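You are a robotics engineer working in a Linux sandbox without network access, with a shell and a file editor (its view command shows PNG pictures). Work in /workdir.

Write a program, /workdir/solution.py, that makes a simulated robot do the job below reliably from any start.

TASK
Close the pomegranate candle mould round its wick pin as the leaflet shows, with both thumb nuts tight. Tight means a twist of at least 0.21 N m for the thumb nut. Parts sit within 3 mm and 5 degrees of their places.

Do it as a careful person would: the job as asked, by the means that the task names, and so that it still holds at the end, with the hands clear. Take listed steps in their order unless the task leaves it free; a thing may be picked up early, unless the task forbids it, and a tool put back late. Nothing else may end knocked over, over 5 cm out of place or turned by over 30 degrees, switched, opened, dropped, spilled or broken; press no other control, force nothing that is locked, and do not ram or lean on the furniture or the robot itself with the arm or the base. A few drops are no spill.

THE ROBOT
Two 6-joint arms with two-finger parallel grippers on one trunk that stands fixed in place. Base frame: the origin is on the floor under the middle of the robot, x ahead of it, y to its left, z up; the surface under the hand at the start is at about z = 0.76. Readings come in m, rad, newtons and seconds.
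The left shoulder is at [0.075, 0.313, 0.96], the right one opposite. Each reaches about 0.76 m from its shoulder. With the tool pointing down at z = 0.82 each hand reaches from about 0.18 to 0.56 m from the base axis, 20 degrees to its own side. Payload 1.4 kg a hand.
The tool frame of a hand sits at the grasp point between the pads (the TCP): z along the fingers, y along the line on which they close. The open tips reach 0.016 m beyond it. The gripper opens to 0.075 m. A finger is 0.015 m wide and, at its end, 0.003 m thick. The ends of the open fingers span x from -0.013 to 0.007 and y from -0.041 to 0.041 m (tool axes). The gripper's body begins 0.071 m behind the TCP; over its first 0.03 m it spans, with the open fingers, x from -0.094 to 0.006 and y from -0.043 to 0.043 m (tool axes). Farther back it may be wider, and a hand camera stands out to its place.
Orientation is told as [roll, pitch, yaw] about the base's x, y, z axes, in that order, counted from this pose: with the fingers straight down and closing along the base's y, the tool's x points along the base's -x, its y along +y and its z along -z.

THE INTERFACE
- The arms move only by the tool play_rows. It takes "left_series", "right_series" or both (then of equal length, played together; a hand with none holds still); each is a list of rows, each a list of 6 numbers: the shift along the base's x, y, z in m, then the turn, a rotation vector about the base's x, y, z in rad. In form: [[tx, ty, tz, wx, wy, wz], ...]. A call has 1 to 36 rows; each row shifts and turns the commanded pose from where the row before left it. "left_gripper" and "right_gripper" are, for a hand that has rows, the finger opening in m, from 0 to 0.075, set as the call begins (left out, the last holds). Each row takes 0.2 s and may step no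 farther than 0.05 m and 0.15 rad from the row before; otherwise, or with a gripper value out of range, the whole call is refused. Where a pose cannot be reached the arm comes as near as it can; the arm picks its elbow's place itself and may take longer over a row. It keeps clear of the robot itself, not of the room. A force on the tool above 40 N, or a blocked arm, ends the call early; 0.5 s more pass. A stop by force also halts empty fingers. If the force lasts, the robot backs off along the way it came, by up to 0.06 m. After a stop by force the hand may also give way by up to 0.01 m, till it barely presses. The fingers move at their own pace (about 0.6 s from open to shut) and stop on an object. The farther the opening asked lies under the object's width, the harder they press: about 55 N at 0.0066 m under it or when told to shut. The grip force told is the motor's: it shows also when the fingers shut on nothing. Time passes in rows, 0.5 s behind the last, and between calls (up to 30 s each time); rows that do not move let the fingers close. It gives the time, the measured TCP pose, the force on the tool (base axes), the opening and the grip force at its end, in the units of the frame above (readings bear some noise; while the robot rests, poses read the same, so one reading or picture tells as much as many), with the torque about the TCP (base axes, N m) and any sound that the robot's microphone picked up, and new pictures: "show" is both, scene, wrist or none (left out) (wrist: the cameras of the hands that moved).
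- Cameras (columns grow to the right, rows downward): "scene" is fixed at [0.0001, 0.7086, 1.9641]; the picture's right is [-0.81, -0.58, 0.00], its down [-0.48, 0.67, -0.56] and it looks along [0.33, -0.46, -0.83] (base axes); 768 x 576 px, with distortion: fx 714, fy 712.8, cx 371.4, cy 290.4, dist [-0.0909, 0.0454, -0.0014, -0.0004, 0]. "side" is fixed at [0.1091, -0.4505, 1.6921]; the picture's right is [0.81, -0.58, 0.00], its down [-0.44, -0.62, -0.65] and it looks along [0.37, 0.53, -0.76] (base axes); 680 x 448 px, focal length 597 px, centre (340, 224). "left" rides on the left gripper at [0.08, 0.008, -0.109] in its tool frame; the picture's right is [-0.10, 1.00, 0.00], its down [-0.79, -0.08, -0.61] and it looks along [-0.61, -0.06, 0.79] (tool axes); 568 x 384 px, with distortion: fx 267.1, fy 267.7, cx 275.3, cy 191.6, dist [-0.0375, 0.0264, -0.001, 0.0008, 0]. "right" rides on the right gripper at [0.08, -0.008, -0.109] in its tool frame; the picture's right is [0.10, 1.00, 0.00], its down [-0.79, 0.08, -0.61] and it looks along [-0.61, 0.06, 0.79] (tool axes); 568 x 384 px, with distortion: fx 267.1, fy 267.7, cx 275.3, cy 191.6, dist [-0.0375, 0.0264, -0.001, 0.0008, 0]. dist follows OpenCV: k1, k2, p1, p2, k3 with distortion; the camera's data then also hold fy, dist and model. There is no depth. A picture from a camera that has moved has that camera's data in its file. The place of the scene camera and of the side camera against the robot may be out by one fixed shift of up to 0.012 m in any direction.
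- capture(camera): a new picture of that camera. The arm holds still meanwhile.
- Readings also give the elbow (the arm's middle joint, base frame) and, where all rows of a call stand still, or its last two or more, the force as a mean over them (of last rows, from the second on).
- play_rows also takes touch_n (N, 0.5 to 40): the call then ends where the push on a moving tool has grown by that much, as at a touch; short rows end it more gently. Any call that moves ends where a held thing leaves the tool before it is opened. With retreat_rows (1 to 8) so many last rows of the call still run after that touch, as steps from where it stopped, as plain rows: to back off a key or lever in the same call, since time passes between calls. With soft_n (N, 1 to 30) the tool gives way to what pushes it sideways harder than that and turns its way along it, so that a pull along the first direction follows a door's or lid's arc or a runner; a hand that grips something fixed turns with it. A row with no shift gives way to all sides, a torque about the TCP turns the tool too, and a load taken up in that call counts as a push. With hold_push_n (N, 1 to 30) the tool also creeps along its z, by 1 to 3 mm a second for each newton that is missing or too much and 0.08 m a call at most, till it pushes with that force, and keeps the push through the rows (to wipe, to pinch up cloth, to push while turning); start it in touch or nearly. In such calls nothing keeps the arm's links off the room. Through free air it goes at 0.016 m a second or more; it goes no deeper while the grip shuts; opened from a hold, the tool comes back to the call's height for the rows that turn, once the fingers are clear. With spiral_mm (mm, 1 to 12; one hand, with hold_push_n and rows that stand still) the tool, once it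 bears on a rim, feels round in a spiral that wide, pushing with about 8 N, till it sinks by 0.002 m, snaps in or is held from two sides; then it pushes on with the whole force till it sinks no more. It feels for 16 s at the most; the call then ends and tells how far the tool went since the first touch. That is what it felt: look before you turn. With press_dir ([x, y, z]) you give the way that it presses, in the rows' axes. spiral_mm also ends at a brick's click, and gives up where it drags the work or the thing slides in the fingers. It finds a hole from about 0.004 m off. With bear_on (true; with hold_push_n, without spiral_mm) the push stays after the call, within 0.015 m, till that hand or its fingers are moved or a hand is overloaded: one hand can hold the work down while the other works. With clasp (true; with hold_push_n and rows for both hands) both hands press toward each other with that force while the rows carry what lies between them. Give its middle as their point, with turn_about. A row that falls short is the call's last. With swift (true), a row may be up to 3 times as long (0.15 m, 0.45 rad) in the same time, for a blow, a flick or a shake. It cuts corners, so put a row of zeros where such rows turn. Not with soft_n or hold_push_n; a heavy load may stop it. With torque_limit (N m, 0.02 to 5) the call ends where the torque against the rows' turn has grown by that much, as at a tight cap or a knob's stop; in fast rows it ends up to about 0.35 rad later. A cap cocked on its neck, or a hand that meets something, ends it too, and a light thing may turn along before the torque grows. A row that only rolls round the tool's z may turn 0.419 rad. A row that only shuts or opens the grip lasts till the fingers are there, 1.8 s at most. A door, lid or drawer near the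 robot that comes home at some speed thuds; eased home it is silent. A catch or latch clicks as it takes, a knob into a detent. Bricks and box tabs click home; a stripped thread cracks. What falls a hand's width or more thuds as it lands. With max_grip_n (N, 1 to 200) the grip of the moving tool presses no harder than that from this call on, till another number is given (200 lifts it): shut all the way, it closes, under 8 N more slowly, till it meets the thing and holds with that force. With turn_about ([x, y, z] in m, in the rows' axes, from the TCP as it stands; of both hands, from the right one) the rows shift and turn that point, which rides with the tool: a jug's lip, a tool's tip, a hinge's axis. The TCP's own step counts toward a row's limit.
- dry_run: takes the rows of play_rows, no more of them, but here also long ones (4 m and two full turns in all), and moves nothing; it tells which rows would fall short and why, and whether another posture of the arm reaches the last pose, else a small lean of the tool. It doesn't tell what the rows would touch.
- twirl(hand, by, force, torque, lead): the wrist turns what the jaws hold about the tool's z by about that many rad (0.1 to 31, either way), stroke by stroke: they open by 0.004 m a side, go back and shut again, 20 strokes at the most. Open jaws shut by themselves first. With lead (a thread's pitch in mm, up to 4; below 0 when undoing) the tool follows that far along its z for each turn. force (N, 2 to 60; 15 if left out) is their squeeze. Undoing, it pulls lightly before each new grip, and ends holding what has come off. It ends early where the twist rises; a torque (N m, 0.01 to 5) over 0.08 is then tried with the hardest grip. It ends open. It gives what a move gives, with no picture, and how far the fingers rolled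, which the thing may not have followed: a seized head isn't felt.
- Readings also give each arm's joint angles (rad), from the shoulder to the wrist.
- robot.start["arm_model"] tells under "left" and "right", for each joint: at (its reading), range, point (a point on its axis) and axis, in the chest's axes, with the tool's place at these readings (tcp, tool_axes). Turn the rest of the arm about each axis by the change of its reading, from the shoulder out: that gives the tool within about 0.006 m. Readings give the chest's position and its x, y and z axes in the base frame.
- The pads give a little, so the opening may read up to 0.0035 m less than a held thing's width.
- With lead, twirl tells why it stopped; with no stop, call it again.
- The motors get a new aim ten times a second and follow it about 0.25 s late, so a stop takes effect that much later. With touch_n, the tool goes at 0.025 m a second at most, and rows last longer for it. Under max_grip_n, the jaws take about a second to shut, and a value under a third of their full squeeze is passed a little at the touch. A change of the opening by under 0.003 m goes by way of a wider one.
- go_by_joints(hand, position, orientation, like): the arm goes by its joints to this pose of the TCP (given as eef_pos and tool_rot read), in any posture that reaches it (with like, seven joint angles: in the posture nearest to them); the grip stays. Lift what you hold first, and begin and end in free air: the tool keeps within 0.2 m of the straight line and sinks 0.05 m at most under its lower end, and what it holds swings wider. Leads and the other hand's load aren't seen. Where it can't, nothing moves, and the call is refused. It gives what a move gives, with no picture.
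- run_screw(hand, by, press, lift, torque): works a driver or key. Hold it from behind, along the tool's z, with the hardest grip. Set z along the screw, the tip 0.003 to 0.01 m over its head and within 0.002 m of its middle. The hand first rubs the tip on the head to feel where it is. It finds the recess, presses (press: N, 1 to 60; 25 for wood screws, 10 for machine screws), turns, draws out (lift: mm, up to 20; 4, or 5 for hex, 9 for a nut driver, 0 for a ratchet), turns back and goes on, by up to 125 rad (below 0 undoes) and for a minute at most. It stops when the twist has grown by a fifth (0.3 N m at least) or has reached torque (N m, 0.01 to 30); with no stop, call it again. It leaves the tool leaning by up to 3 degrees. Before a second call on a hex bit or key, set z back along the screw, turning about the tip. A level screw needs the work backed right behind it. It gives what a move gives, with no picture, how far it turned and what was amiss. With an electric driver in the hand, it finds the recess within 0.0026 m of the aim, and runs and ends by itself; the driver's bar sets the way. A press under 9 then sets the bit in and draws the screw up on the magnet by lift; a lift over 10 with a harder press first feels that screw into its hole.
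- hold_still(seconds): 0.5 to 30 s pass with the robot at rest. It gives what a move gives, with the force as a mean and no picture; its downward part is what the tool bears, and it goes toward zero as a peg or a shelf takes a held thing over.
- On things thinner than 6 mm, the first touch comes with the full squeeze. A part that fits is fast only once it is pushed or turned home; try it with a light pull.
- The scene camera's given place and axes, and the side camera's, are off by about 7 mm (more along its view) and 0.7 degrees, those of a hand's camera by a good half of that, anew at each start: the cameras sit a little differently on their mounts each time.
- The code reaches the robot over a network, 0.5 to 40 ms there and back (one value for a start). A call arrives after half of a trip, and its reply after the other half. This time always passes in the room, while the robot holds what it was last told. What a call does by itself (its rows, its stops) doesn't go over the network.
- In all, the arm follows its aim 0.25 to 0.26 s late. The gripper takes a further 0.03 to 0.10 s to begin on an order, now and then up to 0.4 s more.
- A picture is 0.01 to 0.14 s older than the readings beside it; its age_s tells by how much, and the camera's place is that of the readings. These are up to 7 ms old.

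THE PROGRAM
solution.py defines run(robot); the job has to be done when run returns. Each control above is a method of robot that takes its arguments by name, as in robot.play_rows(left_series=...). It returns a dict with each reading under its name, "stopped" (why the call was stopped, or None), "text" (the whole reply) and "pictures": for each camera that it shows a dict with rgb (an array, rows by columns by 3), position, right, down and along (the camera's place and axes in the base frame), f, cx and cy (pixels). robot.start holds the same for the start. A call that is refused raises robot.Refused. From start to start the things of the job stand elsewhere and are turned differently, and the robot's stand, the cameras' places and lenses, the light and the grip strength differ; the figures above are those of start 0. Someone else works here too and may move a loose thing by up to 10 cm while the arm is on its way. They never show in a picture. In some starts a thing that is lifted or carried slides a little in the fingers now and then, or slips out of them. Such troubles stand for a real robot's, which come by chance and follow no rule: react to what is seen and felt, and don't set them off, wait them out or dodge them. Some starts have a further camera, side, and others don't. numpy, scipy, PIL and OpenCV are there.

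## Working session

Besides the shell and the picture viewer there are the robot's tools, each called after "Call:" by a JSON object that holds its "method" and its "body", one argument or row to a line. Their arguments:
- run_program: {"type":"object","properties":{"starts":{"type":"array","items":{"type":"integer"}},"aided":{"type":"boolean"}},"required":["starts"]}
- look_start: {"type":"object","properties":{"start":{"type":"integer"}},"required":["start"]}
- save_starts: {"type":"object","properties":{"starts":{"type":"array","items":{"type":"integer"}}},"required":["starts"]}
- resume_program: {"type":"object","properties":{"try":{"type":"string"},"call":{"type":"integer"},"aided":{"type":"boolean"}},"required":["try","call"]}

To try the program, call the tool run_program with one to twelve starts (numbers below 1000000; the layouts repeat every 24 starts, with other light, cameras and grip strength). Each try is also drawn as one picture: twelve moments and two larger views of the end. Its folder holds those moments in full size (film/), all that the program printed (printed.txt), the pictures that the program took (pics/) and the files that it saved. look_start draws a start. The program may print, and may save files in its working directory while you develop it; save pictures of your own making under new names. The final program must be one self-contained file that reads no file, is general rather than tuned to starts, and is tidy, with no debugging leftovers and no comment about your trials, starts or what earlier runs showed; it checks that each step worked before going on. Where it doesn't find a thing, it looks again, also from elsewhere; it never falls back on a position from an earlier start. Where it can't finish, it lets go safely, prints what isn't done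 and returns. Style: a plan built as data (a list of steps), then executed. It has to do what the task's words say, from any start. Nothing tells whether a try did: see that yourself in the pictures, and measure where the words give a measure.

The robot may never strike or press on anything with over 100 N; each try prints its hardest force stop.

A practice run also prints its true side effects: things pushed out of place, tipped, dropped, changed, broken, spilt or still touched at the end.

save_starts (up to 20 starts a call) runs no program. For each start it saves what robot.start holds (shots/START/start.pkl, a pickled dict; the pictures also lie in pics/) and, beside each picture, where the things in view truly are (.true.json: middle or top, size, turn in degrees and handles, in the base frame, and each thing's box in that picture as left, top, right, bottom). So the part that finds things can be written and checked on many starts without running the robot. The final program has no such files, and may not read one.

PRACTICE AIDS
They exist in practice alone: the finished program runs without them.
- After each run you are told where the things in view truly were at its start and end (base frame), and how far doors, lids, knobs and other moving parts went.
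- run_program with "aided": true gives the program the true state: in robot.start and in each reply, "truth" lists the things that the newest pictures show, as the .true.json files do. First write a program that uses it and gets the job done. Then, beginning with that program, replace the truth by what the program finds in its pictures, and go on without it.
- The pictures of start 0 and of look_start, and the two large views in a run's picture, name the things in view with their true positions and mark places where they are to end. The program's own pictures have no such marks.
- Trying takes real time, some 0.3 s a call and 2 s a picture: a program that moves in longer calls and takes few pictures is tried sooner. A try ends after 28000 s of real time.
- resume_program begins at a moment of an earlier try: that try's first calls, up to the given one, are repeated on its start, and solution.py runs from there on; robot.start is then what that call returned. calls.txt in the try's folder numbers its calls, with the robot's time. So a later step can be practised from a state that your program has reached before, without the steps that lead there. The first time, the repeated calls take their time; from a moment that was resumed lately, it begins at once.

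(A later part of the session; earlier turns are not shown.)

```bash
cd /workdir; for s in 1 2 3 5 6 7 11 13 16 19; do echo -n "$s: "; awk '/ grasp /{name=$3; n=0; printf " |%s", name} /held m/{n++; if(n<=3 && name!="wick"){s=$0; sub(/.*held m[0-9.]* \[/,"",s); sub(/\].*/,"",s); split(s,a," "); printf " (%s,%s,%s)",a[1],a[3],a[5]}} / touch /{n=9}' runs/022_start$s/log.txt; echo; done; grep -l "left the tool" runs/*/log.txt runs/*/printed.txt
```

```text
1:  |lower (0.2,-0.4,0.1) (0.1,-0.3,0.) (0.1,-0.4,0.1) |wick |upper (0.,0.,0.) (0.,0.,0.) (0.2,-0.6,-0.) |thumb (0.7,0.3,-0.4) (0.3,0.8,-0.5) (0.4,0.7,-0.4) |thumb (-0.4,0.3,-0.7) (-0.7,0.7,-0.3) (-0.8,0.9,-0.5) |thumb (0.1,1.9,3.4) (-0.2,2.4,4.4) (0.3,3.1,5.7)
2:  |lower (-0.8,-0.3,-0.2) (-0.7,-0.4,-0.1) (-0.7,-0.4,-0.1) |wick |upper (-0.1,0.,-0.1) (-0.,-0.1,0.2) (-0.1,0.,-0.) |thumb (-0.5,0.5,-0.8) (-0.6,0.6,-0.6) (-0.6,0.5,-0.8)
3:  |lower (-0.5,-0.1,-0.2) (-0.6,-0.2,-0.2) (-0.8,-0.1,-0.3) |wick |upper (0.,-0.5,-0.) (0.9,2.1,-0.7) (0.9,2.1,-0.7) |thumb (-0.7,0.7,-0.6) (-0.6,0.6,-0.4) (-0.8,0.7,-0.5) |thumb (-0.5,0.6,-1.3) (0.4,2.3,-1.8) (0.7,2.,-1.5)
5:  |lower (-0.6,-0.1,-0.1) (-0.6,0.2,-0.1) (-0.6,0.1,-0.) |wick |upper (-0.1,0.3,-0.1) (0.2,0.,0.1) (0.1,0.1,0.1) |thumb |thumb (-2.1,0.3,-0.7) (-2.1,0.3,-0.7) (-2.1,0.4,-0.5) |thumb |thumb (-0.4,0.6,-1.) (-0.5,0.7,-1.) (-0.6,0.8,-1.) |thumb (-0.4,0.4,-1.1) (-0.5,0.6,-0.8) (-0.3,0.5,-0.7)
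6:  |lower (0.6,-0.6,-0.2) (0.7,-0.9,-0.2) (0.7,-0.9,-0.2) |lower (-0.5,-0.,0.1) (-0.5,0.,0.1) (-0.5,0.,0.) |wick |upper (-0.2,0.4,0.1) |upper (0.3,-0.4,-0.1) (0.3,-0.3,-0.2) (0.4,-0.5,-0.2) |thumb (-0.8,0.9,-1.3) (-0.7,0.8,-1.2) (-0.7,0.8,-1.2) |thumb |thumb (-1.,0.3,-0.5) (-1.,0.4,-0.6) (-1.2,0.6,-0.7) |thumb (0.,0.,0.) (1.3,1.4,-4.2) (0.9,2.7,-1.9)
7:  |lower (0.6,-1.4,-0.) (2.7,-0.6,3.5) (2.6,-0.6,3.4) |wick |wick |wick |wick |wick
11:  |lower (-0.2,-0.2,-0.1) (-0.3,-0.3,-0.1) (-0.2,-0.4,0.1) |wick |upper (-0.7,0.1,-0.1) (-1.,0.5,-0.2) (-0.8,0.3,-0.1) |thumb |thumb (-0.8,0.4,-1.) (-0.8,0.4,-0.9) (-0.8,0.5,-1.) |thumb (-0.6,1.7,1.5) |thumb (-0.7,1.,-0.4) (-0.4,0.7,-0.5) (-0.5,0.7,-0.7)
13:  |lower (-1.4,-0.4,0.1) (-1.3,-0.6,0.2) (-1.4,-0.5,0.) |wick |wick |upper (-0.3,0.,-0.1) |upper (1.4,-0.8,-0.) (1.3,-0.7,-0.) (1.2,-0.6,-0.1) |thumb (-2.4,0.4,-0.7) (-2.4,0.4,-0.9) (-2.4,0.4,-0.9) |thumb (-0.9,1.6,-0.7) (-0.8,1.7,-0.2) (-1.,1.9,-0.6)
16:  |lower (0.2,0.1,-0.6) (0.5,-0.,-0.5) (0.6,-0.1,-0.4) |wick |upper (0.2,-0.1,0.3) (-0.1,0.2,0.) (0.,0.2,0.1) |thumb (0.7,0.4,0.2) (0.7,0.3,-0.1) (0.6,0.4,-0.1) |thumb (0.3,-0.1,-0.5) (0.2,-0.,-0.6) (0.2,0.1,-1.) |thumb (1.4,0.4,5.9) (0.,0.,0.) (0.6,0.4,2.2)
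19:  |lower (1.1,-1.1,0.1) (1.1,-1.3,0.) (1.2,-1.4,0.1) |wick |upper (0.3,-0.4,-0.1) (0.2,-0.3,-0.2) (0.3,-0.3,-0.2) |thumb (-0.9,-0.,-0.8) (-0.9,-0.1,-0.8) (-0.8,-0.3,-0.7) |thumb (-2.3,-1.9,-0.9) (-2.3,-1.7,-1.) (-2.3,-1.8,-1.1)
runs/016_start3/log.txt
runs/017_start3/log.txt
runs/022_start5/log.txt
runs/009_start3/printed.txt
runs/010_start3/printed.txt
```

```bash
cd /workdir; ls; wc -l src/*; cat src/00_head.py src/10_geometry.py src/20_shapes.py
```

```text
build.sh
c6.pkl
c6.py
c7.py
c8.py
c9.py
cal.py
cal2.py
cal3.py
cal4.py
cal5.py
col.py
data.py
dev.py
devfoot.py
ed.py
ex1.py
ex_base.py
f1.py
f2.py
fing.py
fing2.py
fits.pkl
g1.py
g2.py
geo.py
kin.py
lib.py
mk.sh
mo.py
mont.py
off.py
pics
runs
shots
solution.py
src
src_old
src_v1
start0
t1.py
t2.py
t3.py
t4.py
tab.py
v
x1.py
x2.py
x3.py
x4.py
x5.py
x6.py
xb.py
   20 src/00_head.py
   89 src/10_geometry.py
  172 src/20_shapes.py
  204 src/30_vision.py
  210 src/40_arm.py
   88 src/50_belief.py
  264 src/60_scene.py
  235 src/70_handling.py
  192 src/80_job.py
 1474 total
"""Close the pomegranate candle mould round its wick pin and tighten both thumb nuts.

The hands' cameras find each part by laying a model of its edges on their pictures. The same
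pictures correct what the soft joints report. Every grasp is chosen so that the part can be set
down as it has to be, if need be by way of a rest on the table.
"""
from collections import Counter, namedtuple
from dataclasses import dataclass, replace

import cv2
import numpy as np
from numpy.linalg import inv, norm
from scipy.spatial.transform import Rotation

MM, DEG = 1e-3, np.pi / 180
TABLE = 0.76


class Setback(Exception):
    """A step did not work out."""


# ---------------------------------------------------------------- geometry
# A pose is a 4 x 4 matrix; a step is a shift and a rotation vector.

def rot(vector):
    return cv2.Rodrigues(np.asarray(vector, float))[0]


def rotvec(matrix):
    return Rotation.from_matrix(matrix.reshape(-1, 3, 3)).as_rotvec().reshape(matrix.shape[:-1])


def pose(matrix, point=(0, 0, 0)):
    result = np.eye(4)
    result[:3, :3], result[:3, 3] = matrix, point
    return result


def shift(x=0.0, y=0.0, z=0.0):
    return pose(np.eye(3), (x, y, z))


def turn(x=0.0, y=0.0, z=0.0):
    return pose(rot((x, y, z)))


def spins(count):
    return np.array([turn(z=2 * np.pi * i / count) for i in range(count)])


def apply(T, points):
    return np.asarray(points, float) @ T[:3, :3].T + T[:3, 3]


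def nudged(T, step):
    """T after a step in its own axes."""
    return T @ pose(rot(step[3:]), step[:3])


def step_between(A, B):
    """The step from A to B in the axes of A."""
    D = inv(A) @ B
    return np.r_[D[:3, 3], rotvec(D[:3, :3])]


def gap_between(A, B):
    """The step from A to B in the base's axes, as a row takes it."""
    return np.concatenate([B[..., :3, 3] - A[..., :3, 3], rotvec(B[..., :3, :3] @ A[..., :3, :3].swapaxes(-1, -2))], -1)


def cross_matrix(vector):
    return np.cross(np.eye(3), vector)


def adjoint(T):
    """Turns a step of the pose T into the step of the frame that T is given in."""
    R = T[:3, :3]
    return np.block([[R, cross_matrix(T[:3, 3]) @ R], [0 * R, R]])


def unit(vector):
    return np.asarray(vector, float) / (norm(vector, axis=-1, keepdims=True) + 1e-12)


def heading(vector):
    return np.arctan2(vector[..., 1], vector[..., 0])


def tilt(T):
    return np.arccos(np.clip(T[2, 2], -1, 1))


def upright(T):
    return shift(*T[:3, 3]) @ turn(z=heading(T[:3, 0]))


def hand_pose(point, yaw, pitch):
    """Fingers down at the point and leaning ahead by the pitch; the camera is behind them, seen along the yaw."""
    return shift(*point) @ turn(z=yaw) @ turn(y=np.pi - pitch)


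def spread(millimetres, degrees):
    """How well a pose is known along and about its three axes."""
    return np.r_[np.ones(3) * millimetres * MM, np.ones(3) * degrees * DEG]


def stiffness(millimetres, degrees):
    return np.diag(spread(millimetres, degrees) ** -2.0)


# ---------------------------------------------------------------- the parts' shapes
# A part's frame has its origin in the middle of its underside and z upward. Its sizes are in mm.
# An edge is a row of points with their directions; which edges show depends on where the eye is.

PLATE_TOP, STUD_TOP, STUD_X = 14.0, 85.0, 46.2
LOWER_TOP, UPPER_TOP, CAVITY_FLOOR = 34.0, 30.0, 12.0
NUT_TOP, HOLDER_TOP, PIN_LENGTH = 18.0, 22.0, 85.0


def line(a, b, count):
    a, b = np.array(a, float), np.array(b, float)
    return np.c_[a + np.linspace(0, 1, count)[:, None] * (b - a), np.tile(unit(b - a), (count, 1))]


def ring(x, z, radius, count, facing=None, least=0.0):
    """A level circle, or only the part of it whose outside faces the given way."""
    angle = np.arange(count) * 2 * np.pi / count
    out = np.c_[np.cos(angle), np.sin(angle), 0 * angle]
    edge = np.c_[(x, 0, z) + radius * out, -out[:, 1], out[:, 0], out[:, 2]]
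    return edge if facing is None else edge[out[:, :2] @ unit(facing[:2]) > least]


def rim(length, width, z, corner, count, eye=None):
    """A level rectangle without its corners, or only the sides that the eye looks at."""
    edges = [np.zeros((0, 6))]
    for sx, sy in ((1, 0), (-1, 0), (0, 1), (0, -1)):
        middle = np.array([sx * length, sy * width, z])
        half = np.array([sy * (length - corner), sx * (width - corner), 0])
        if eye is None or (eye - middle) @ (sx, sy, 0) > 0.2 * abs(eye[2] - z):
            edges.append(line(middle - half, middle + half, int(count * norm(half) / length) + 2))
    return np.vstack(edges)


def flanks(x, radius, low, high, eye, count):
    """The two outlines of an upright rod."""
    side = radius * unit([-eye[1], eye[0] - x])
    return np.vstack([line((x + s[0], s[1], low), (x + s[0], s[1], high), count) for s in (side, -side)])


def drum(radius, low, high, eye, count):
    """The whole outline of an upright cylinder."""
    top, bottom = ring(0, high, radius, count), ring(0, low, radius, count)
    facing = top[:, :2] @ eye[:2] > radius ** 2
    sides = flanks(0, radius, low + 2, high - 2, eye, int(4.5 * norm(unit(eye)[:2])))
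    return np.vstack([top[facing != (eye[2] > high)], bottom[facing != (eye[2] < low)], sides])


def plate_edges(eye):
    edges = [rim(80, 49.8, PLATE_TOP, 4, 26)]
    for x in (STUD_X, -STUD_X):
        to_eye = eye - (x, 0, 0)
        edges += [flanks(x, 3.9, PLATE_TOP + 2, STUD_TOP - 3, eye, 19), ring(x, STUD_TOP - 1, 3.4, 12, -to_eye, 0.3),
                  ring(x, PLATE_TOP, 3.9, 12, to_eye, 0.3)]
    return edges


def half_edges(eye, top, middle):
    return [rim(61.1, 29, top, 6, 26), rim(61.1, 29, 0.8, 6, 14, eye), ring(STUD_X, top, 4.65, 20),
            ring(-STUD_X, top, 4.65, 20), ring(0, top, middle, int(middle + 24))]


def in_sight(edge, radius, low, high, eye):
    """The points of the edge that an upright cylinder doesn't hide."""
    probes = edge[:, :3] + np.arange(2, 30, 2)[:, None, None] * unit(eye - edge[:, :3])
    return edge[~((norm(probes[..., :2], axis=2) < radius) & (probes[..., 2] > low) & (probes[..., 2] < high)).any(0)]


def nut_edges(eye):
    head, boss = [drum(14, 8.9, NUT_TOP - 1, eye, 40)], [drum(9, 0, 8.9, eye, 24)]
    if unit(eye - (0, 0, NUT_TOP))[2] > 0.15:
        head.append(ring(0, NUT_TOP, 4.25, 16))
    if unit(eye)[2] < -0.15:
        head.append(ring(0, 8.9, 13.3, 40, eye, 0.2))
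        boss += [ring(0, 0, 8.7, 24, eye, 0.2), ring(0, 0, 4.25, 16)]
    return [in_sight(np.vstack(head), 9.5, 0, 8.9, eye), in_sight(np.vstack(boss), 15, 8.9, NUT_TOP, eye)]


def holder_edges(eye):
    return [rim(16, 16, HOLDER_TOP, 2, 10), rim(16, 16, 0, 2, 8, eye), ring(0, HOLDER_TOP, 2.8, 12, eye, -0.6)]


def pin_edges(eye):
    return [flanks(0, 1.45, 2, PIN_LENGTH - 2, eye, 28), ring(0, 0.3, 1.2, 24, eye, 0.8), ring(0, PIN_LENGTH - 0.3, 1.2, 24, -eye, 0.8)]


def box(length, width, top, x=0.0):
    return np.array([(x - length, -width, 0), (x + length, width, top)]) * MM


def corners(length, width, top):
    return np.array([(x, y, z) for x in (length, -length) for y in (width, -width) for z in (0, top)]) * MM


def grasps(places, leans, reach, yaws=(0,)):
    """The hand's poses in a part's frame: the point so far beyond the TCP lies at one of the places."""
    return np.array([hand_pose(np.array(place) * MM, yaw, lean * DEG) @ shift(z=-reach * MM)
                     for place in places for yaw in yaws for lean in leans])


@dataclass(eq=False)
class Shape:
    name: str
    edges: object
    hull: object = None  # corners of a convex body round it
    boxes: tuple = ()  # the room that it takes up
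    drops: object = ()  # wax drops on it
    colour: str = ""
    lies: tuple = ((0, 360),)  # ways to lie on a table: its tilt, and after what turn it looks the same again
    tips: tuple = ()  # likewise, ways to be let go so that it tips over into one of those
    twins: object = None  # turns that map it on itself
    grasps: object = None
    width: float = 0.0
    screens: tuple = ()  # what stands round it: poses in its frame, each with a box

    def rests(self, lie, every):
        """Poses in which it lies that way on the level z = 0, its middle over the origin, every so many degrees."""
        lean, period = lie
        points = apply(turn(y=lean * DEG), self.hull)
        resting = shift(-points[:, 0].mean(), 0, -points[:, 2].min()) @ turn(y=lean * DEG)
        return np.array([turn(z=yaw * DEG) @ resting for yaw in range(0, max(period, 1), every)])


def half_grasps(top):
    return grasps([(x, 0, top - depth) for x, depth in ((0, 11), (-14, 11), (14, 11), (0, 4), (-20, 4), (20, 4))], LEANS, 0, (0, np.pi))


LEANS = range(-30, 50, 5)
PLATE = Shape("clamp plate", plate_edges, corners(80, 50, PLATE_TOP),
              (box(80, 50, PLATE_TOP), box(4, 4, STUD_TOP, STUD_X), box(4, 4, STUD_TOP, -STUD_X)),
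              np.array([(-20.3, -38.9, PLATE_TOP), (-11.3, -41.8, PLATE_TOP), (68.4, 20.5, PLATE_TOP)]) * MM)
LOWER = Shape("lower mould half", lambda eye: half_edges(eye, LOWER_TOP, 23), corners(61, 29, LOWER_TOP), (box(61, 29, LOWER_TOP),),
              colour="pink", lies=((0, 180),), twins=spins(2), width=58 * MM, grasps=half_grasps(LOWER_TOP))
UPPER = Shape("upper mould half", lambda eye: half_edges(eye, UPPER_TOP, 12.2), corners(61, 29, UPPER_TOP), (box(61, 29, UPPER_TOP),),
              np.array([(18.2, -11.8, UPPER_TOP), (22.1, -18.9, UPPER_TOP), (-17.1, 14.3, UPPER_TOP)]) * MM,
              colour="pink", twins=spins(1), width=58 * MM, grasps=half_grasps(UPPER_TOP + 1))
NUT = Shape("thumb nut", nut_edges, np.vstack([ring(0, z, r, 12)[:, :3] for z, r in ((0, 9), (9, 14), (NUT_TOP, 14))]) * MM,
            (box(12.5, 12.5, NUT_TOP),), colour="yellow", lies=((0, 0), (62, 360), (90, 360), (180, 0)), tips=((25, 360), (110, 360)),
            twins=spins(36), width=28 * MM,
            grasps=np.vstack([grasps([(0, 0, 13)], range(-95, 100, 5), 9.5), grasps([(0, 0, 8.5)], range(100, 265, 5), 9.5)]))
HOLDER = Shape("pin holder", holder_edges, corners(16, 16, HOLDER_TOP), (box(16, 16, HOLDER_TOP),), colour="yellow", lies=((0, 90),))
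PIN = Shape("wick pin", pin_edges, corners(1.1, 1.1, PIN_LENGTH), (box(1.5, 1.5, PIN_LENGTH),), lies=((90, 180),),
            twins=np.vstack([spins(36), spins(36) @ shift(z=PIN_LENGTH * MM) @ turn(x=np.pi)]), width=3 * MM,
            grasps=np.vstack([grasps([(0, 0, 55)], LEANS, 0)]
                             + [grasps([(0, 0, 70)], (lean - 90, lean + 90), 15 + 7 * np.tan(abs(lean) * DEG)) for lean in LEANS]))

# The hand, in the tool's frame. A finger's y counts from its pad.
FINGER = np.array([(7, 2, 16), (7, 25, -54), (7, 0, 16), (7, 0, -75), (-6, 2, 16), (-60, 20, -46), (-6, 0, 16), (-60, 0, -46),
                   (7, 25, -75), (-80, 0, -75), (-80, 22, -75)]) * MM
FINGER_EDGES = (((7, 24.6, -55.6), (6, 7.7, -12), 0.3, 12), ((6, 7.7, -12), (7.8, 1.1, 16), 0.1, 10),
                ((-56.2, 2.3, -42.8), (-5.4, -0.4, 15.6), 0.3, 14), ((-5.4, -0.4, 15.6), (7.8, 1.1, 16), 0.2, 5))
PALM = np.array([(x, y, z) for x in (9, -94) for y in (46, -46) for z in (-66, -100)]) * MM
CAMERA_AT, CAMERA_SIZE = np.array([80, 0, -109]) * MM, 40 * MM


def both_fingers(points, opening):
    return [(np.asarray(points) + (0, opening / 2, 0)) * (1, side, 1) for side in (1, -1)]


def finger_shape(opening):
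    edges = [line(a + first * (b - a), a + 0.9 * (b - a), count)
             for *ends, first, count in FINGER_EDGES for a, b in both_fingers(ends, opening / MM)]
    return Shape("fingers", lambda eye: edges)


def hand_body(opening):
    """Points all over the underside of the hand, and how far each should keep from things."""
    fingers = [np.linspace(finger[i], finger[i + 1], 14) for finger in both_fingers(FINGER, opening) for i in (0, 2, 4, 6)]
    palm = np.linspace(np.linspace(PALM[0], PALM[2], 9), np.linspace(PALM[4], PALM[6], 9), 9)
    fingers, palm = np.vstack(fingers), np.vstack(palm)
    return np.vstack([fingers, palm, CAMERA_AT]), np.r_[np.zeros(len(fingers)), np.full(len(palm), 5 * MM), CAMERA_SIZE]
```

```bash
cd /workdir; cat src/30_vision.py src/40_arm.py
```

```text
# ---------------------------------------------------------------- seeing

Fit = namedtuple("Fit", "pose info match seen")  # pose in the camera, its information, share of edges found, share in view
NO_FIT = Fit(np.eye(4), np.zeros((6, 6)), 0.0, 0.0)
GOOD_MATCH, SURE_MATCH = 0.42, 0.6


def unscreened(shape, points, eye):
    """Which of the shape's points the things round it leave in sight of the eye."""
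    clear = np.ones(len(points), bool)
    for T, ends in shape.screens:
        start = apply(inv(T), eye)
        near, far = np.sort((ends[:, None] - start) / (apply(inv(T), points) - start + 1e-9), 0)
        clear &= near.max(1) > np.minimum(far.min(1), 0.98)
    return clear


class View:
    """One picture, with what is needed to lay shapes on it."""

    def __init__(self, picture):
        self.rgb = picture["rgb"]
        self.size = np.array(self.rgb.shape[1::-1])
        self.focal = np.array([picture["f"], picture.get("fy", picture["f"])])
        self.centre = np.array([picture["cx"], picture["cy"]])
        self.dist = np.array(picture.get("dist", np.zeros(5)), float)
        axes = np.array([picture[name] for name in ("right", "down", "along")]).T
        self.camera = pose(Rotation.from_matrix(axes).as_matrix(), picture["position"])
        self.hidden, self.known = np.zeros((2, *self.rgb.shape[:2]), bool)
        smooth = cv2.GaussianBlur(self.rgb.astype(np.float32), (0, 0), 0.7)
        self.smooth = smooth = smooth * 130 / max(np.median(smooth[self.size[1] // 2:]), 30)
        gx, gy = self.slopes = [cv2.Scharr(smooth, -1, dx, 1 - dx) / 32 for dx in (1, 0)]
        grain = np.dstack([(gx * gx - gy * gy).sum(2), 2 * (gx * gy).sum(2)]) / ((gx * gx + gy * gy).sum(2, keepdims=True) + 50)
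        self.grains = {0: grain}
        red, green, blue = np.log(smooth + 12).transpose(2, 0, 1)
        pink, yellow = (tint - np.median(tint) for tint in (red + blue - 2 * green, (red + green) / 2 - blue))
        self.colours = {"pink": pink > 0.16, "yellow": (yellow - pink > 0.25) & (yellow > 0.12)}
        self.drops = self.find_drops(red - green, pink)

    @staticmethod
    def find_drops(redness, pink):
        """Middles of the small spots that are redder than all round them."""
        lift = cv2.morphologyEx(redness, cv2.MORPH_TOPHAT, cv2.getStructuringElement(cv2.MORPH_ELLIPSE, (21, 21)))
        peak = cv2.dilate(lift, np.ones((7, 7), np.uint8))
        count, labels, stats, _ = cv2.connectedComponentsWithStats(np.uint8((lift > 0.6 * peak) & (lift > 0.16) & (pink > 0.12)))
        rows, columns = np.nonzero(labels)
        label, weight = labels[rows, columns], (lift - 0.55 * peak)[rows, columns]
        sums = [np.bincount(label, weight * value, count) for value in (columns, rows, 1)]
        small = (stats[:, 2:4].max(1) < 20) & (sums[2] > 0)
        return np.c_[sums[0], sums[1]][small] / sums[2][small, None]

    def project(self, points):
        x, y = np.clip(points[..., :2] / np.maximum(points[..., 2:], 0.01), -3, 3).T
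        k1, k2, p1, p2, k3 = self.dist
        r = np.minimum(x * x + y * y, 2)
        gain = 1 + r * (k1 + r * (k2 + r * k3))
        bent = np.stack([x * gain + 2 * p1 * x * y + p2 * (r + 2 * x * x), y * gain + p1 * (r + 2 * y * y) + 2 * p2 * x * y], -1)
        return bent * self.focal + self.centre

    def ray(self, pixel):
        point = np.r_[(pixel - self.centre) / self.focal, 1]
        for _ in range(4):
            point[:2] += (pixel - self.project(point)) / self.focal
        return unit(point)

    def on_level(self, pixel, height):
        """The place in the room at this height that the pixel shows."""
        way = self.camera[:3, :3] @ self.ray(pixel)
        return self.camera[:3, 3] + way * (height - self.camera[2, 3]) / min(way[2], -0.05)

    def outline(self, hulls, margin):
        """A mask of convex bodies that are given in the camera's frame."""
        mask = np.zeros(self.hidden.shape, np.uint8)
        for hull in hulls:
            cv2.fillConvexPoly(mask, cv2.convexHull(np.round(self.project(hull)).astype(np.int32)), 1)
        return cv2.dilate(mask, np.ones((2 * margin + 1,) * 2, np.uint8)) > 0

    def at(self, image, pixels):
        columns, rows = np.moveaxis(np.clip(np.round(pixels).astype(int), 0, self.size - 1), -1, 0)
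        return image[rows, columns]

    def free(self, pixels):
        return ((pixels > 2) & (pixels < self.size - 3)).all(-1) & ~self.at(self.hidden, pixels)

    def shown(self, shape, T, points):
        seen = apply(T, points)
        return self.free(self.project(seen)) & (seen[:, 2] > 0.03) & unscreened(shape, points, inv(T)[:3, 3])

    def motion(self, T, points):
        """How the points' pixels move with a small step of the pose T."""
        x, y, z = apply(T, points).T
        lens = np.zeros((len(points), 2, 3))
        lens[:, 0, 0], lens[:, 1, 1], lens[:, 0, 2], lens[:, 1, 2] = 1 / z, 1 / z, -x / z ** 2, -y / z ** 2
        lens = lens * self.focal[:, None] @ T[:3, :3]
        return np.concatenate([lens, np.cross(points[:, None], lens)], 2)

    def lay(self, shape, T):
        """The shape's edge points at the pose T, their pixels and the edges' normals in the picture."""
        edges = np.vstack(shape.edges(inv(T)[:3, 3] / MM))
        points = edges[:, :3] * MM
        pixels = self.project(apply(T, points))
        along = unit(self.project(apply(T, points + edges[:, 3:] * 1e-4)) - pixels)
        return points, pixels, np.c_[-along[:, 1], along[:, 0]]

    def edges_near(self, pixels, normals, reach):
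        """Along each normal: where the picture has edges that run the right way, and how clear they are."""
        steps = np.arange(-reach - 0.5, reach + 0.6, 0.5)
        probes = np.float32(pixels[:, None] + steps[:, None] * normals[:, None])
        gx, gy = (cv2.remap(slope, probes, None, cv2.INTER_CUBIC, borderMode=cv2.BORDER_REPLICATE) for slope in self.slopes)
        nx, ny = normals.T[:, :, None, None]
        across, along = norm(gx * nx + gy * ny, axis=2), norm(gy * nx - gx * ny, axis=2)
        before, here, after = across[:, :-2], across[:, 1:-1], across[:, 2:]
        fine = np.clip(0.5 * (before - after) / (before - 2 * here + after - 1e-6), -0.5, 0.5)
        clear = np.maximum(here ** 2 - 2 * along[:, 1:-1] ** 2, 0) / (here ** 2 + 25) * ((here > before) & (here >= after))
        return steps[1:-1] + 0.5 * fine, clear * (1 + np.minimum(here, 40) / 40) / 2

    def fit(self, shape, guess, prior, reach):
        """The pose near the guess at which the shape's edges and wax drops lie best on the picture."""
        T, drops = guess, np.reshape(shape.drops, (-1, 3))
        for width in (reach, max(reach / 2, 2), 2):
            points, pixels, normals = self.lay(shape, T)
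            shown, spots = self.shown(shape, T, points), drops[self.shown(shape, T, drops)]
            if shown.sum() < 10:
                return NO_FIT
            places, clear = self.edges_near(pixels[shown], normals[shown], width)
            slope = np.einsum("ni,nij->nj", normals[shown], self.motion(T, points[shown]))
            gaps, spot_slope = self.drops - self.project(apply(T, spots))[:, None], self.motion(T, spots)
            step, drift = np.zeros(6), step_between(guess, T)
            for blur in np.geomspace(width / 2, max(width / 6, 0.5), 6):
                like = clear * np.exp(-0.5 * ((places - (slope @ step)[:, None]) / blur) ** 2)
                share = like / (like.sum(1, keepdims=True) + 0.15)
                spot_like = np.exp(-0.25 * ((gaps - (spot_slope @ step)[:, None]) ** 2).sum(2) / blur ** 2)
                spot_share = 10 * spot_like / (spot_like.sum(1, keepdims=True) + 0.1)
                info = slope.T * share.sum(1) @ slope + np.einsum("n,nij,nik->jk", spot_share.sum(1), spot_slope, spot_slope)
                pull = slope.T @ (share * places).sum(1) + np.einsum("nm,nmi,nij->j", spot_share, gaps, spot_slope)
                noise = (2 * blur) ** 2
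                step = np.linalg.solve(info / noise + prior, pull / noise - prior @ drift)
            T = nudged(T, step)
        match = (share.sum() + spot_share.sum()) / (shown.sum() + 10 * len(spots))
        return Fit(T, info, match, shown.sum() / max(unscreened(shape, points, inv(T)[:3, 3]).sum(), 10))

    def patches(self, colour, size):
        """Places on the table where there is a patch of this colour and about this area."""
        mask = cv2.morphologyEx(np.uint8(self.colours[colour] & ~self.hidden & ~self.known), cv2.MORPH_OPEN, np.ones((3, 3), np.uint8))
        _, _, stats, middles = cv2.connectedComponentsWithStats(mask)
        places = [self.on_level(pixel, TABLE + 18 * MM) for pixel in middles[1:]]
        return [place for place, area in zip(places, stats[1:, 4])
                if 0.15 < area * (self.distance(place) / self.focal[0]) ** 2 / size < 5]

    def rods(self, length):
        """Where thin rods of this length (mm) seem to lie on the table: a score and a pose each, its x along the rod."""
        middle = shift(*self.on_level(self.size * (0.5, 0.72), TABLE + 5 * MM))
        grid = np.c_[np.mgrid[-170:171, -170:171].reshape(2, -1).T * MM, np.zeros(341 ** 2)]
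        pixels = np.float32(self.project(apply(inv(self.camera) @ middle, grid))).reshape(341, 341, 2)
        from_above = np.dstack([cv2.remap(self.smooth, pixels, None, cv2.INTER_CUBIC), np.float32(self.free(pixels))])
        found = []
        for angle in range(0, 180, 2):
            image = cv2.blur(cv2.warpAffine(from_above, cv2.getRotationMatrix2D((170, 170), -angle, 1), (341, 341)), (1, 5))
            edge = norm(cv2.Sobel(image[..., :3], -1, 1, 0, ksize=1), axis=2)
            def beside(steps):
                return np.roll(edge, steps, 1), np.roll(edge, -steps, 1)
            flanked = np.minimum(*np.maximum(beside(1), beside(2))) - np.maximum(*beside(5))
            ridge = np.maximum(flanked, 0) / (abs(flanked) + 10) * (cv2.erode(image[..., 3], np.ones((1, 11))) > 0.9)
            piece = cv2.blur(cv2.dilate(ridge, np.ones((1, 2))), (1, length // 4))
            pieces = np.array([np.roll(piece, round(length * part / 8), 0) for part in (-5.4, -3, -1, 1, 3, 5.4)])
            score = (pieces[1:5].mean(0) + pieces[1:5].min(0)) / 2 - pieces[[0, 5]].max(0)
            x, y = np.subtract(np.unravel_index(score.argmax(), score.shape), 170) * MM
            found.append((score.max(), middle @ turn(z=angle * DEG) @ shift(x, y)))
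        return found

    def distance(self, place):
        return norm(place - self.camera[:3, 3])

    def slide(self, shape, T):
        """The pose T, slid over the picture to where the grain suits its edges best, and a score for that."""
        points, pixels, normals = (values[::2] for values in self.lay(shape, T))
        stride = int(np.clip(np.ptp(pixels, axis=0).max() / 60, 0, 3)) + 1
        if stride not in self.grains:
            self.grains[stride] = cv2.GaussianBlur(self.grains[0], (0, 0), 0.5 + 0.6 * stride)
        slides = np.mgrid[-12:13, -12:13].reshape(2, -1).T * stride
        probes, (nx, ny) = pixels + slides[:, None], normals.T
        suits = (self.at(self.grains[stride], probes) * np.c_[nx * nx - ny * ny, 2 * nx * ny]).sum(2)
        scores = (suits * self.free(probes) * unscreened(shape, points, inv(T)[:3, 3])).mean(1) * stride ** 0.5
        middle = apply(T, shape.hull.mean(0))
        way = self.ray(self.project(middle) + slides[scores.argmax()])
        return scores.max(), shift(*way * middle[2] / way[2] - middle) @ T

    def search(self, shape, guesses, tries=8):
        """The best fit that the most promising of many rough poses in the room lead to."""
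        ranked = sorted((self.slide(shape, inv(self.camera) @ T) for T in guesses), key=lambda item: -item[0])
        fits = [self.fit(shape, T, stiffness(10, 5), 7) for _, T in ranked[:tries]]
        ways = spins(2 if len(shape.drops) else 1)
        fits = [self.fit(shape, fit.pose @ way, stiffness(10, 5), 2) for fit in fits if fit.match for way in ways]
        return max([fit for fit in fits if fit.seen > 0.4 and self.coloured(shape, fit.pose) > 0.55] + [NO_FIT], key=lambda fit: fit.match)

    def coloured(self, shape, T):
        """How much more of the shape's picture has its colour than of the band round it."""
        if not shape.colour:
            return 1.0
        inside, near, far = (self.outline([apply(T, shape.hull)], margin) & ~self.hidden for margin in (0, 2, 7))
        band, colour = far & ~near & ~self.known, self.colours[shape.colour]
        return (colour & inside).sum() / (inside.sum() + 1) - (colour & band).sum() / (band.sum() + 1)


# ---------------------------------------------------------------- the arms

JOINTS = [0, 1, 3, 4, 5, 6]
OPEN = 0.075
CLEAR = TABLE + 0.115  # nothing among the parts stands as high as this
STILL = np.zeros(6)
MARGINS = np.array([0.05, 0.05, 0.3, 0.05, 0.05, 0.05])  # what each joint should have left for corrections
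EASE_OUT = (0.45, 0.3, 0.17, 0.08)  # a move that ends slowly ends without overshoot
CRAMPED = 20.0  # the cost of a pose that leaves less
SAG = np.array([0, 3.8, 1.5, 10, 11.5, 0]) * DEG  # how far each joint gives, per metre of the hand's lever
WEIGHT_AT = (-0.03, 0, -0.11)
# What the readings don't tell: joint offsets, a shift of the arm, the hand's mount, and a rest that changes with the posture.
WANDER = spread(0.5, 0.2)
ARM_SPREAD = np.r_[np.array([1.5, 1.5, 1.5, 3, 2]) * DEG, np.array([6, 6, 15]) * MM, spread(3, (0.5, 0.5, 2)), WANDER]


class Arm:
    """One arm: its kinematics, corrected by what its camera has shown, and its moves.

    The kinematics take any number of poses or of joint readings at once.
    """

    def __init__(self, robot, side):
        self.robot, self.side = robot, side
        model = robot.start["arm_model"][side]
        chest = pose(np.array(robot.start["chest axes"]).T, robot.start["chest position"])
        points = apply(chest, np.array(model["point"])[JOINTS])
        axes = unit(np.array(model["axis"])[JOINTS] @ chest[:3, :3].T)
        self.lines = np.stack([np.c_[axes, np.zeros(6)], np.c_[points, np.ones(6)]], -1)
        self.twists = [np.vstack([np.c_[cross_matrix(axis), np.cross(point, axis)], np.zeros(4)]) for axis, point in zip(axes, points)]
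        self.shoulder = points[0]
        self.zero = np.array(model["at"])[JOINTS]
        self.limits = np.array(model["range"])[JOINTS].T + [[0.04, 0.04, 0.1, 0.04, 0.04, 0.04], [-0.04] * 6]
        self.home = chest @ pose(Rotation.from_matrix(np.array(model["tool_axes"]).T).as_matrix(), model["tcp"])
        self.errors = np.zeros(len(ARM_SPREAD))
        self.load = self.in_hand = self.as_grasped = self.load_match = None
        self.steady = True
        self.read(robot.start)
        self.aim = self.seen_from = self.joints
        self.lens = inv(self.chain(self.joints)[0]) @ View(robot.start["pictures"][side]).camera

    def nudge(self, step):
        self.errors = self.errors + step

    def chain(self, joints):
        """The tool's pose as the robot reckons it, and how each joint moves it."""
        T, lines = np.broadcast_to(np.eye(4), joints.shape[:-1] + (4, 4)), []
        for angle, axis, twist in zip(np.moveaxis(joints - self.zero, -1, 0)[..., None, None], self.lines, self.twists):
            lines.append(T[..., :3, :] @ axis)
            T = T @ (np.eye(4) + np.sin(angle) * twist + (1 - np.cos(angle)) * (twist @ twist))
        T = T @ self.home
        axes, points = np.moveaxis(np.stack(lines, -3), -1, 0)
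        return T, np.concatenate([np.cross(axes, T[..., None, :3, 3] - points), axes], -1)

    def fingers(self, joints=None, errors=None):
        """Where the fingers truly are at these readings."""
        joints = self.joints if joints is None else joints
        errors = self.errors if errors is None else errors
        T, J = self.chain(joints)
        weight = T[..., :3, :3] @ WEIGHT_AT
        lever = J[..., 2] + J[..., 3] * weight[..., 1:2] - J[..., 4] * weight[..., :1]
        T = self.chain(joints + np.r_[errors[:5], 0] - SAG * lever)[0]
        return shift(*errors[5:8]) @ nudged(T, errors[8:14] + errors[14:])

    def bearing(self, point):
        return heading(np.asarray(point)[..., :2] - self.shoulder[:2])

    def converge(self, place, target, joints):
        for _ in range(14):
            gap = gap_between(place(joints), target)
            if np.abs(gap).max() < 2e-5:
                break
            J = self.chain(joints)[1]
            step = np.linalg.solve(J @ J.swapaxes(-1, -2) + 1e-5 * np.eye(6), J @ gap[..., None])[..., 0]
            joints = joints + step / np.maximum(2 * np.abs(step).max(-1, keepdims=True), 1)
            joints[..., 2] = np.maximum(joints[..., 2], 0.12)
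        return joints, np.abs(gap).max(-1) < 1e-3

    def solve(self, target, near=None):
        """The readings at which the fingers truly have this pose, and each joint's room to its limits (below 0: out of reach)."""
        if near is None:
            near = np.zeros(target.shape[:-2] + (6,)) + (self.zero[0], 0.7, 1.1, 1.2, np.pi / 2, 0)
            near[..., 0] += self.lines[0, 2, 0] * (self.bearing(target[..., :3, 3]) - self.bearing(self.home[:3, 3]))
            near[..., 5] = heading((inv(self.chain(near)[0]) @ target)[..., 0]) * np.sign(self.lines[5, :, 0] @ self.home[:, 2])
        joints, found = self.converge(self.fingers, target, near)
        return joints, np.where(found[..., None], np.minimum(joints - self.limits[0], self.limits[1] - joints), -1)

    def strain(self, target):
        """How awkward the pose is for the arm; infinite where it is out of reach."""
        room = self.solve(target)[1]
        return np.where(room.min(-1) > 0, np.exp(-room / 0.12).sum(-1) + CRAMPED * (room < MARGINS).any(-1), np.inf)

    def reach(self, target, near=None):
        joints, room = self.solve(target, near)
        if room.min() < -0.03:
            raise Setback(f"the {self.side} hand can't reach there")
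        return joints

    def raised(self, T):
        """The pose, lifted as far as the hand and its load need to pass over the parts."""
        points, sizes = hand_body(self.opening)
        lowest = (apply(T, points)[:, 2] - sizes).min()
        if self.load:
            lowest = min(lowest, apply(T @ self.in_hand, self.load.shape.hull)[:, 2].min())
        return shift(z=max(CLEAR - lowest, 0)) @ T

    def lifted(self, joints):
        return np.clip(self.solve(self.raised(self.fingers(joints)), joints)[0], *self.limits)

    def read(self, reply):
        side, self.reply = self.side, reply
        self.reading = pose(Rotation.from_euler("xyz", reply[side + "_tool_rot"]).as_matrix(), reply[side + "_eef_pos"]) @ turn(y=np.pi)
        self.joints = self.converge(lambda q: self.chain(q)[0], self.reading, np.array(reply[side + "_joint angles"])[JOINTS])[0]
        self.opening = reply[side + "_grip_width"]

    def play(self, rows, opening=None, **options):
        """Plays the rows, and tells whether they all ran."""
        if opening is not None:
            options[self.side + "_gripper"] = float(np.clip(opening, 0, OPEN))
        for first in range(0, len(rows), 36):
            options[self.side + "_series"] = np.array(rows[first:first + 36], float).tolist()
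            try:
                self.read(self.robot.play_rows(**options))
            except self.robot.Refused as why:
                self.aim = self.joints
                raise Setback(f"a move was refused ({why})") from why
            stopped = self.reply["stopped"]
            if stopped:
                self.aim = self.joints
                self.read(self.robot.hold_still(seconds=0.5))
            if self.load and not self.holds(self.load.shape):
                thing, self.load = self.load, None
                thing.lose(self.fingers()[:3, 3])
                raise Setback(f"the {thing.name} slipped out of the fingers")
            if stopped:
                return False
        return True

    def holds(self, shape):
        return max(shape.width - 5 * MM, shape.width / 4) < self.opening < shape.width + 3 * MM

    def grip(self, opening):
        self.steady = False
        self.play([STILL] * 2, opening)

    def settle(self):
        """Waits till the arm has stopped swinging."""
        for _ in range(4):
            if not self.steady:
                before = self.reading
                self.play([STILL])
                self.steady = (abs(gap_between(before, self.reading)) < spread(0.6, 0.25)).all()

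    def felt(self, what):
        """The upright part of the force or the torque on the resting hand."""
        self.play([STILL] * 3)
        return self.reply[f"{self.side}_{what}"][2]

    def follow(self, path, pace=0.02, swing=0.1, trim=False, **options):
        """Through a list of joint readings, at no more than the pace (m) and the swing (rad) a row.

        With trim, which is for free air, the rows also make up for what the soft joints lag behind their aim.
        """
        if trim:
            self.settle()
        rows, before, self.steady = [], self.reading if trim else self.chain(self.aim)[0], False
        for joints in path:
            after = self.chain(joints)[0]
            gap = gap_between(before, after)
            count = int(max(norm(gap[:3]) / pace, norm(gap[3:]) / swing, abs(joints[2] - self.aim[2]) / (5 * pace))) + 1
            rows, before, self.aim = rows + [gap / count] * count, after, joints
        return self.play(rows[:-1] + [share * rows[-1] for share in EASE_OUT], **options)

    def line(self, *targets, **options):
        """Straight from pose to pose."""
        path = [self.aim]
        for target in targets:
            path.append(self.reach(target, path[-1]))
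        return self.follow(path[1:], **options)

    def rise(self, **options):
        self.follow([self.lifted(self.aim)], **options)

    def travel(self, target, **options):
        """Up, over the parts by the joints, and down to the pose."""
        goal = self.reach(target)
        first, last = self.lifted(self.aim), self.lifted(goal)
        way = np.linspace(first, last, int(np.abs(last - first).max() / 0.12) + 2)
        path = [self.lifted(joints) for joints in way] + [goal] if np.abs(goal - self.aim).max() > 0.02 else [goal]
        if not self.follow(path, 0.035, 0.14, **options):
            raise Setback(f"the {self.side} hand was stopped on its way")

    def look(self):
        """A picture from this hand, with the hand itself marked as hiding what is behind it."""
        self.settle()
        view = View(self.robot.capture(camera=self.side)["pictures"][self.side])
        view.camera = self.fingers() @ self.lens
        view.hidden = view.outline([apply(inv(self.lens), hull) for hull in both_fingers(FINGER, self.opening) + [PALM]], 3)
        return view

    def find_fingers(self):
        """Measures where the camera sits against the fingers, and tells whether it could."""
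        view = self.look()
        view.hidden[:] = False
        fit = view.fit(finger_shape(self.opening), inv(self.lens), stiffness(5, 0.05), 12)
        if fit.match > GOOD_MATCH:
            self.lens = inv(fit.pose)
        return fit.match > GOOD_MATCH
```

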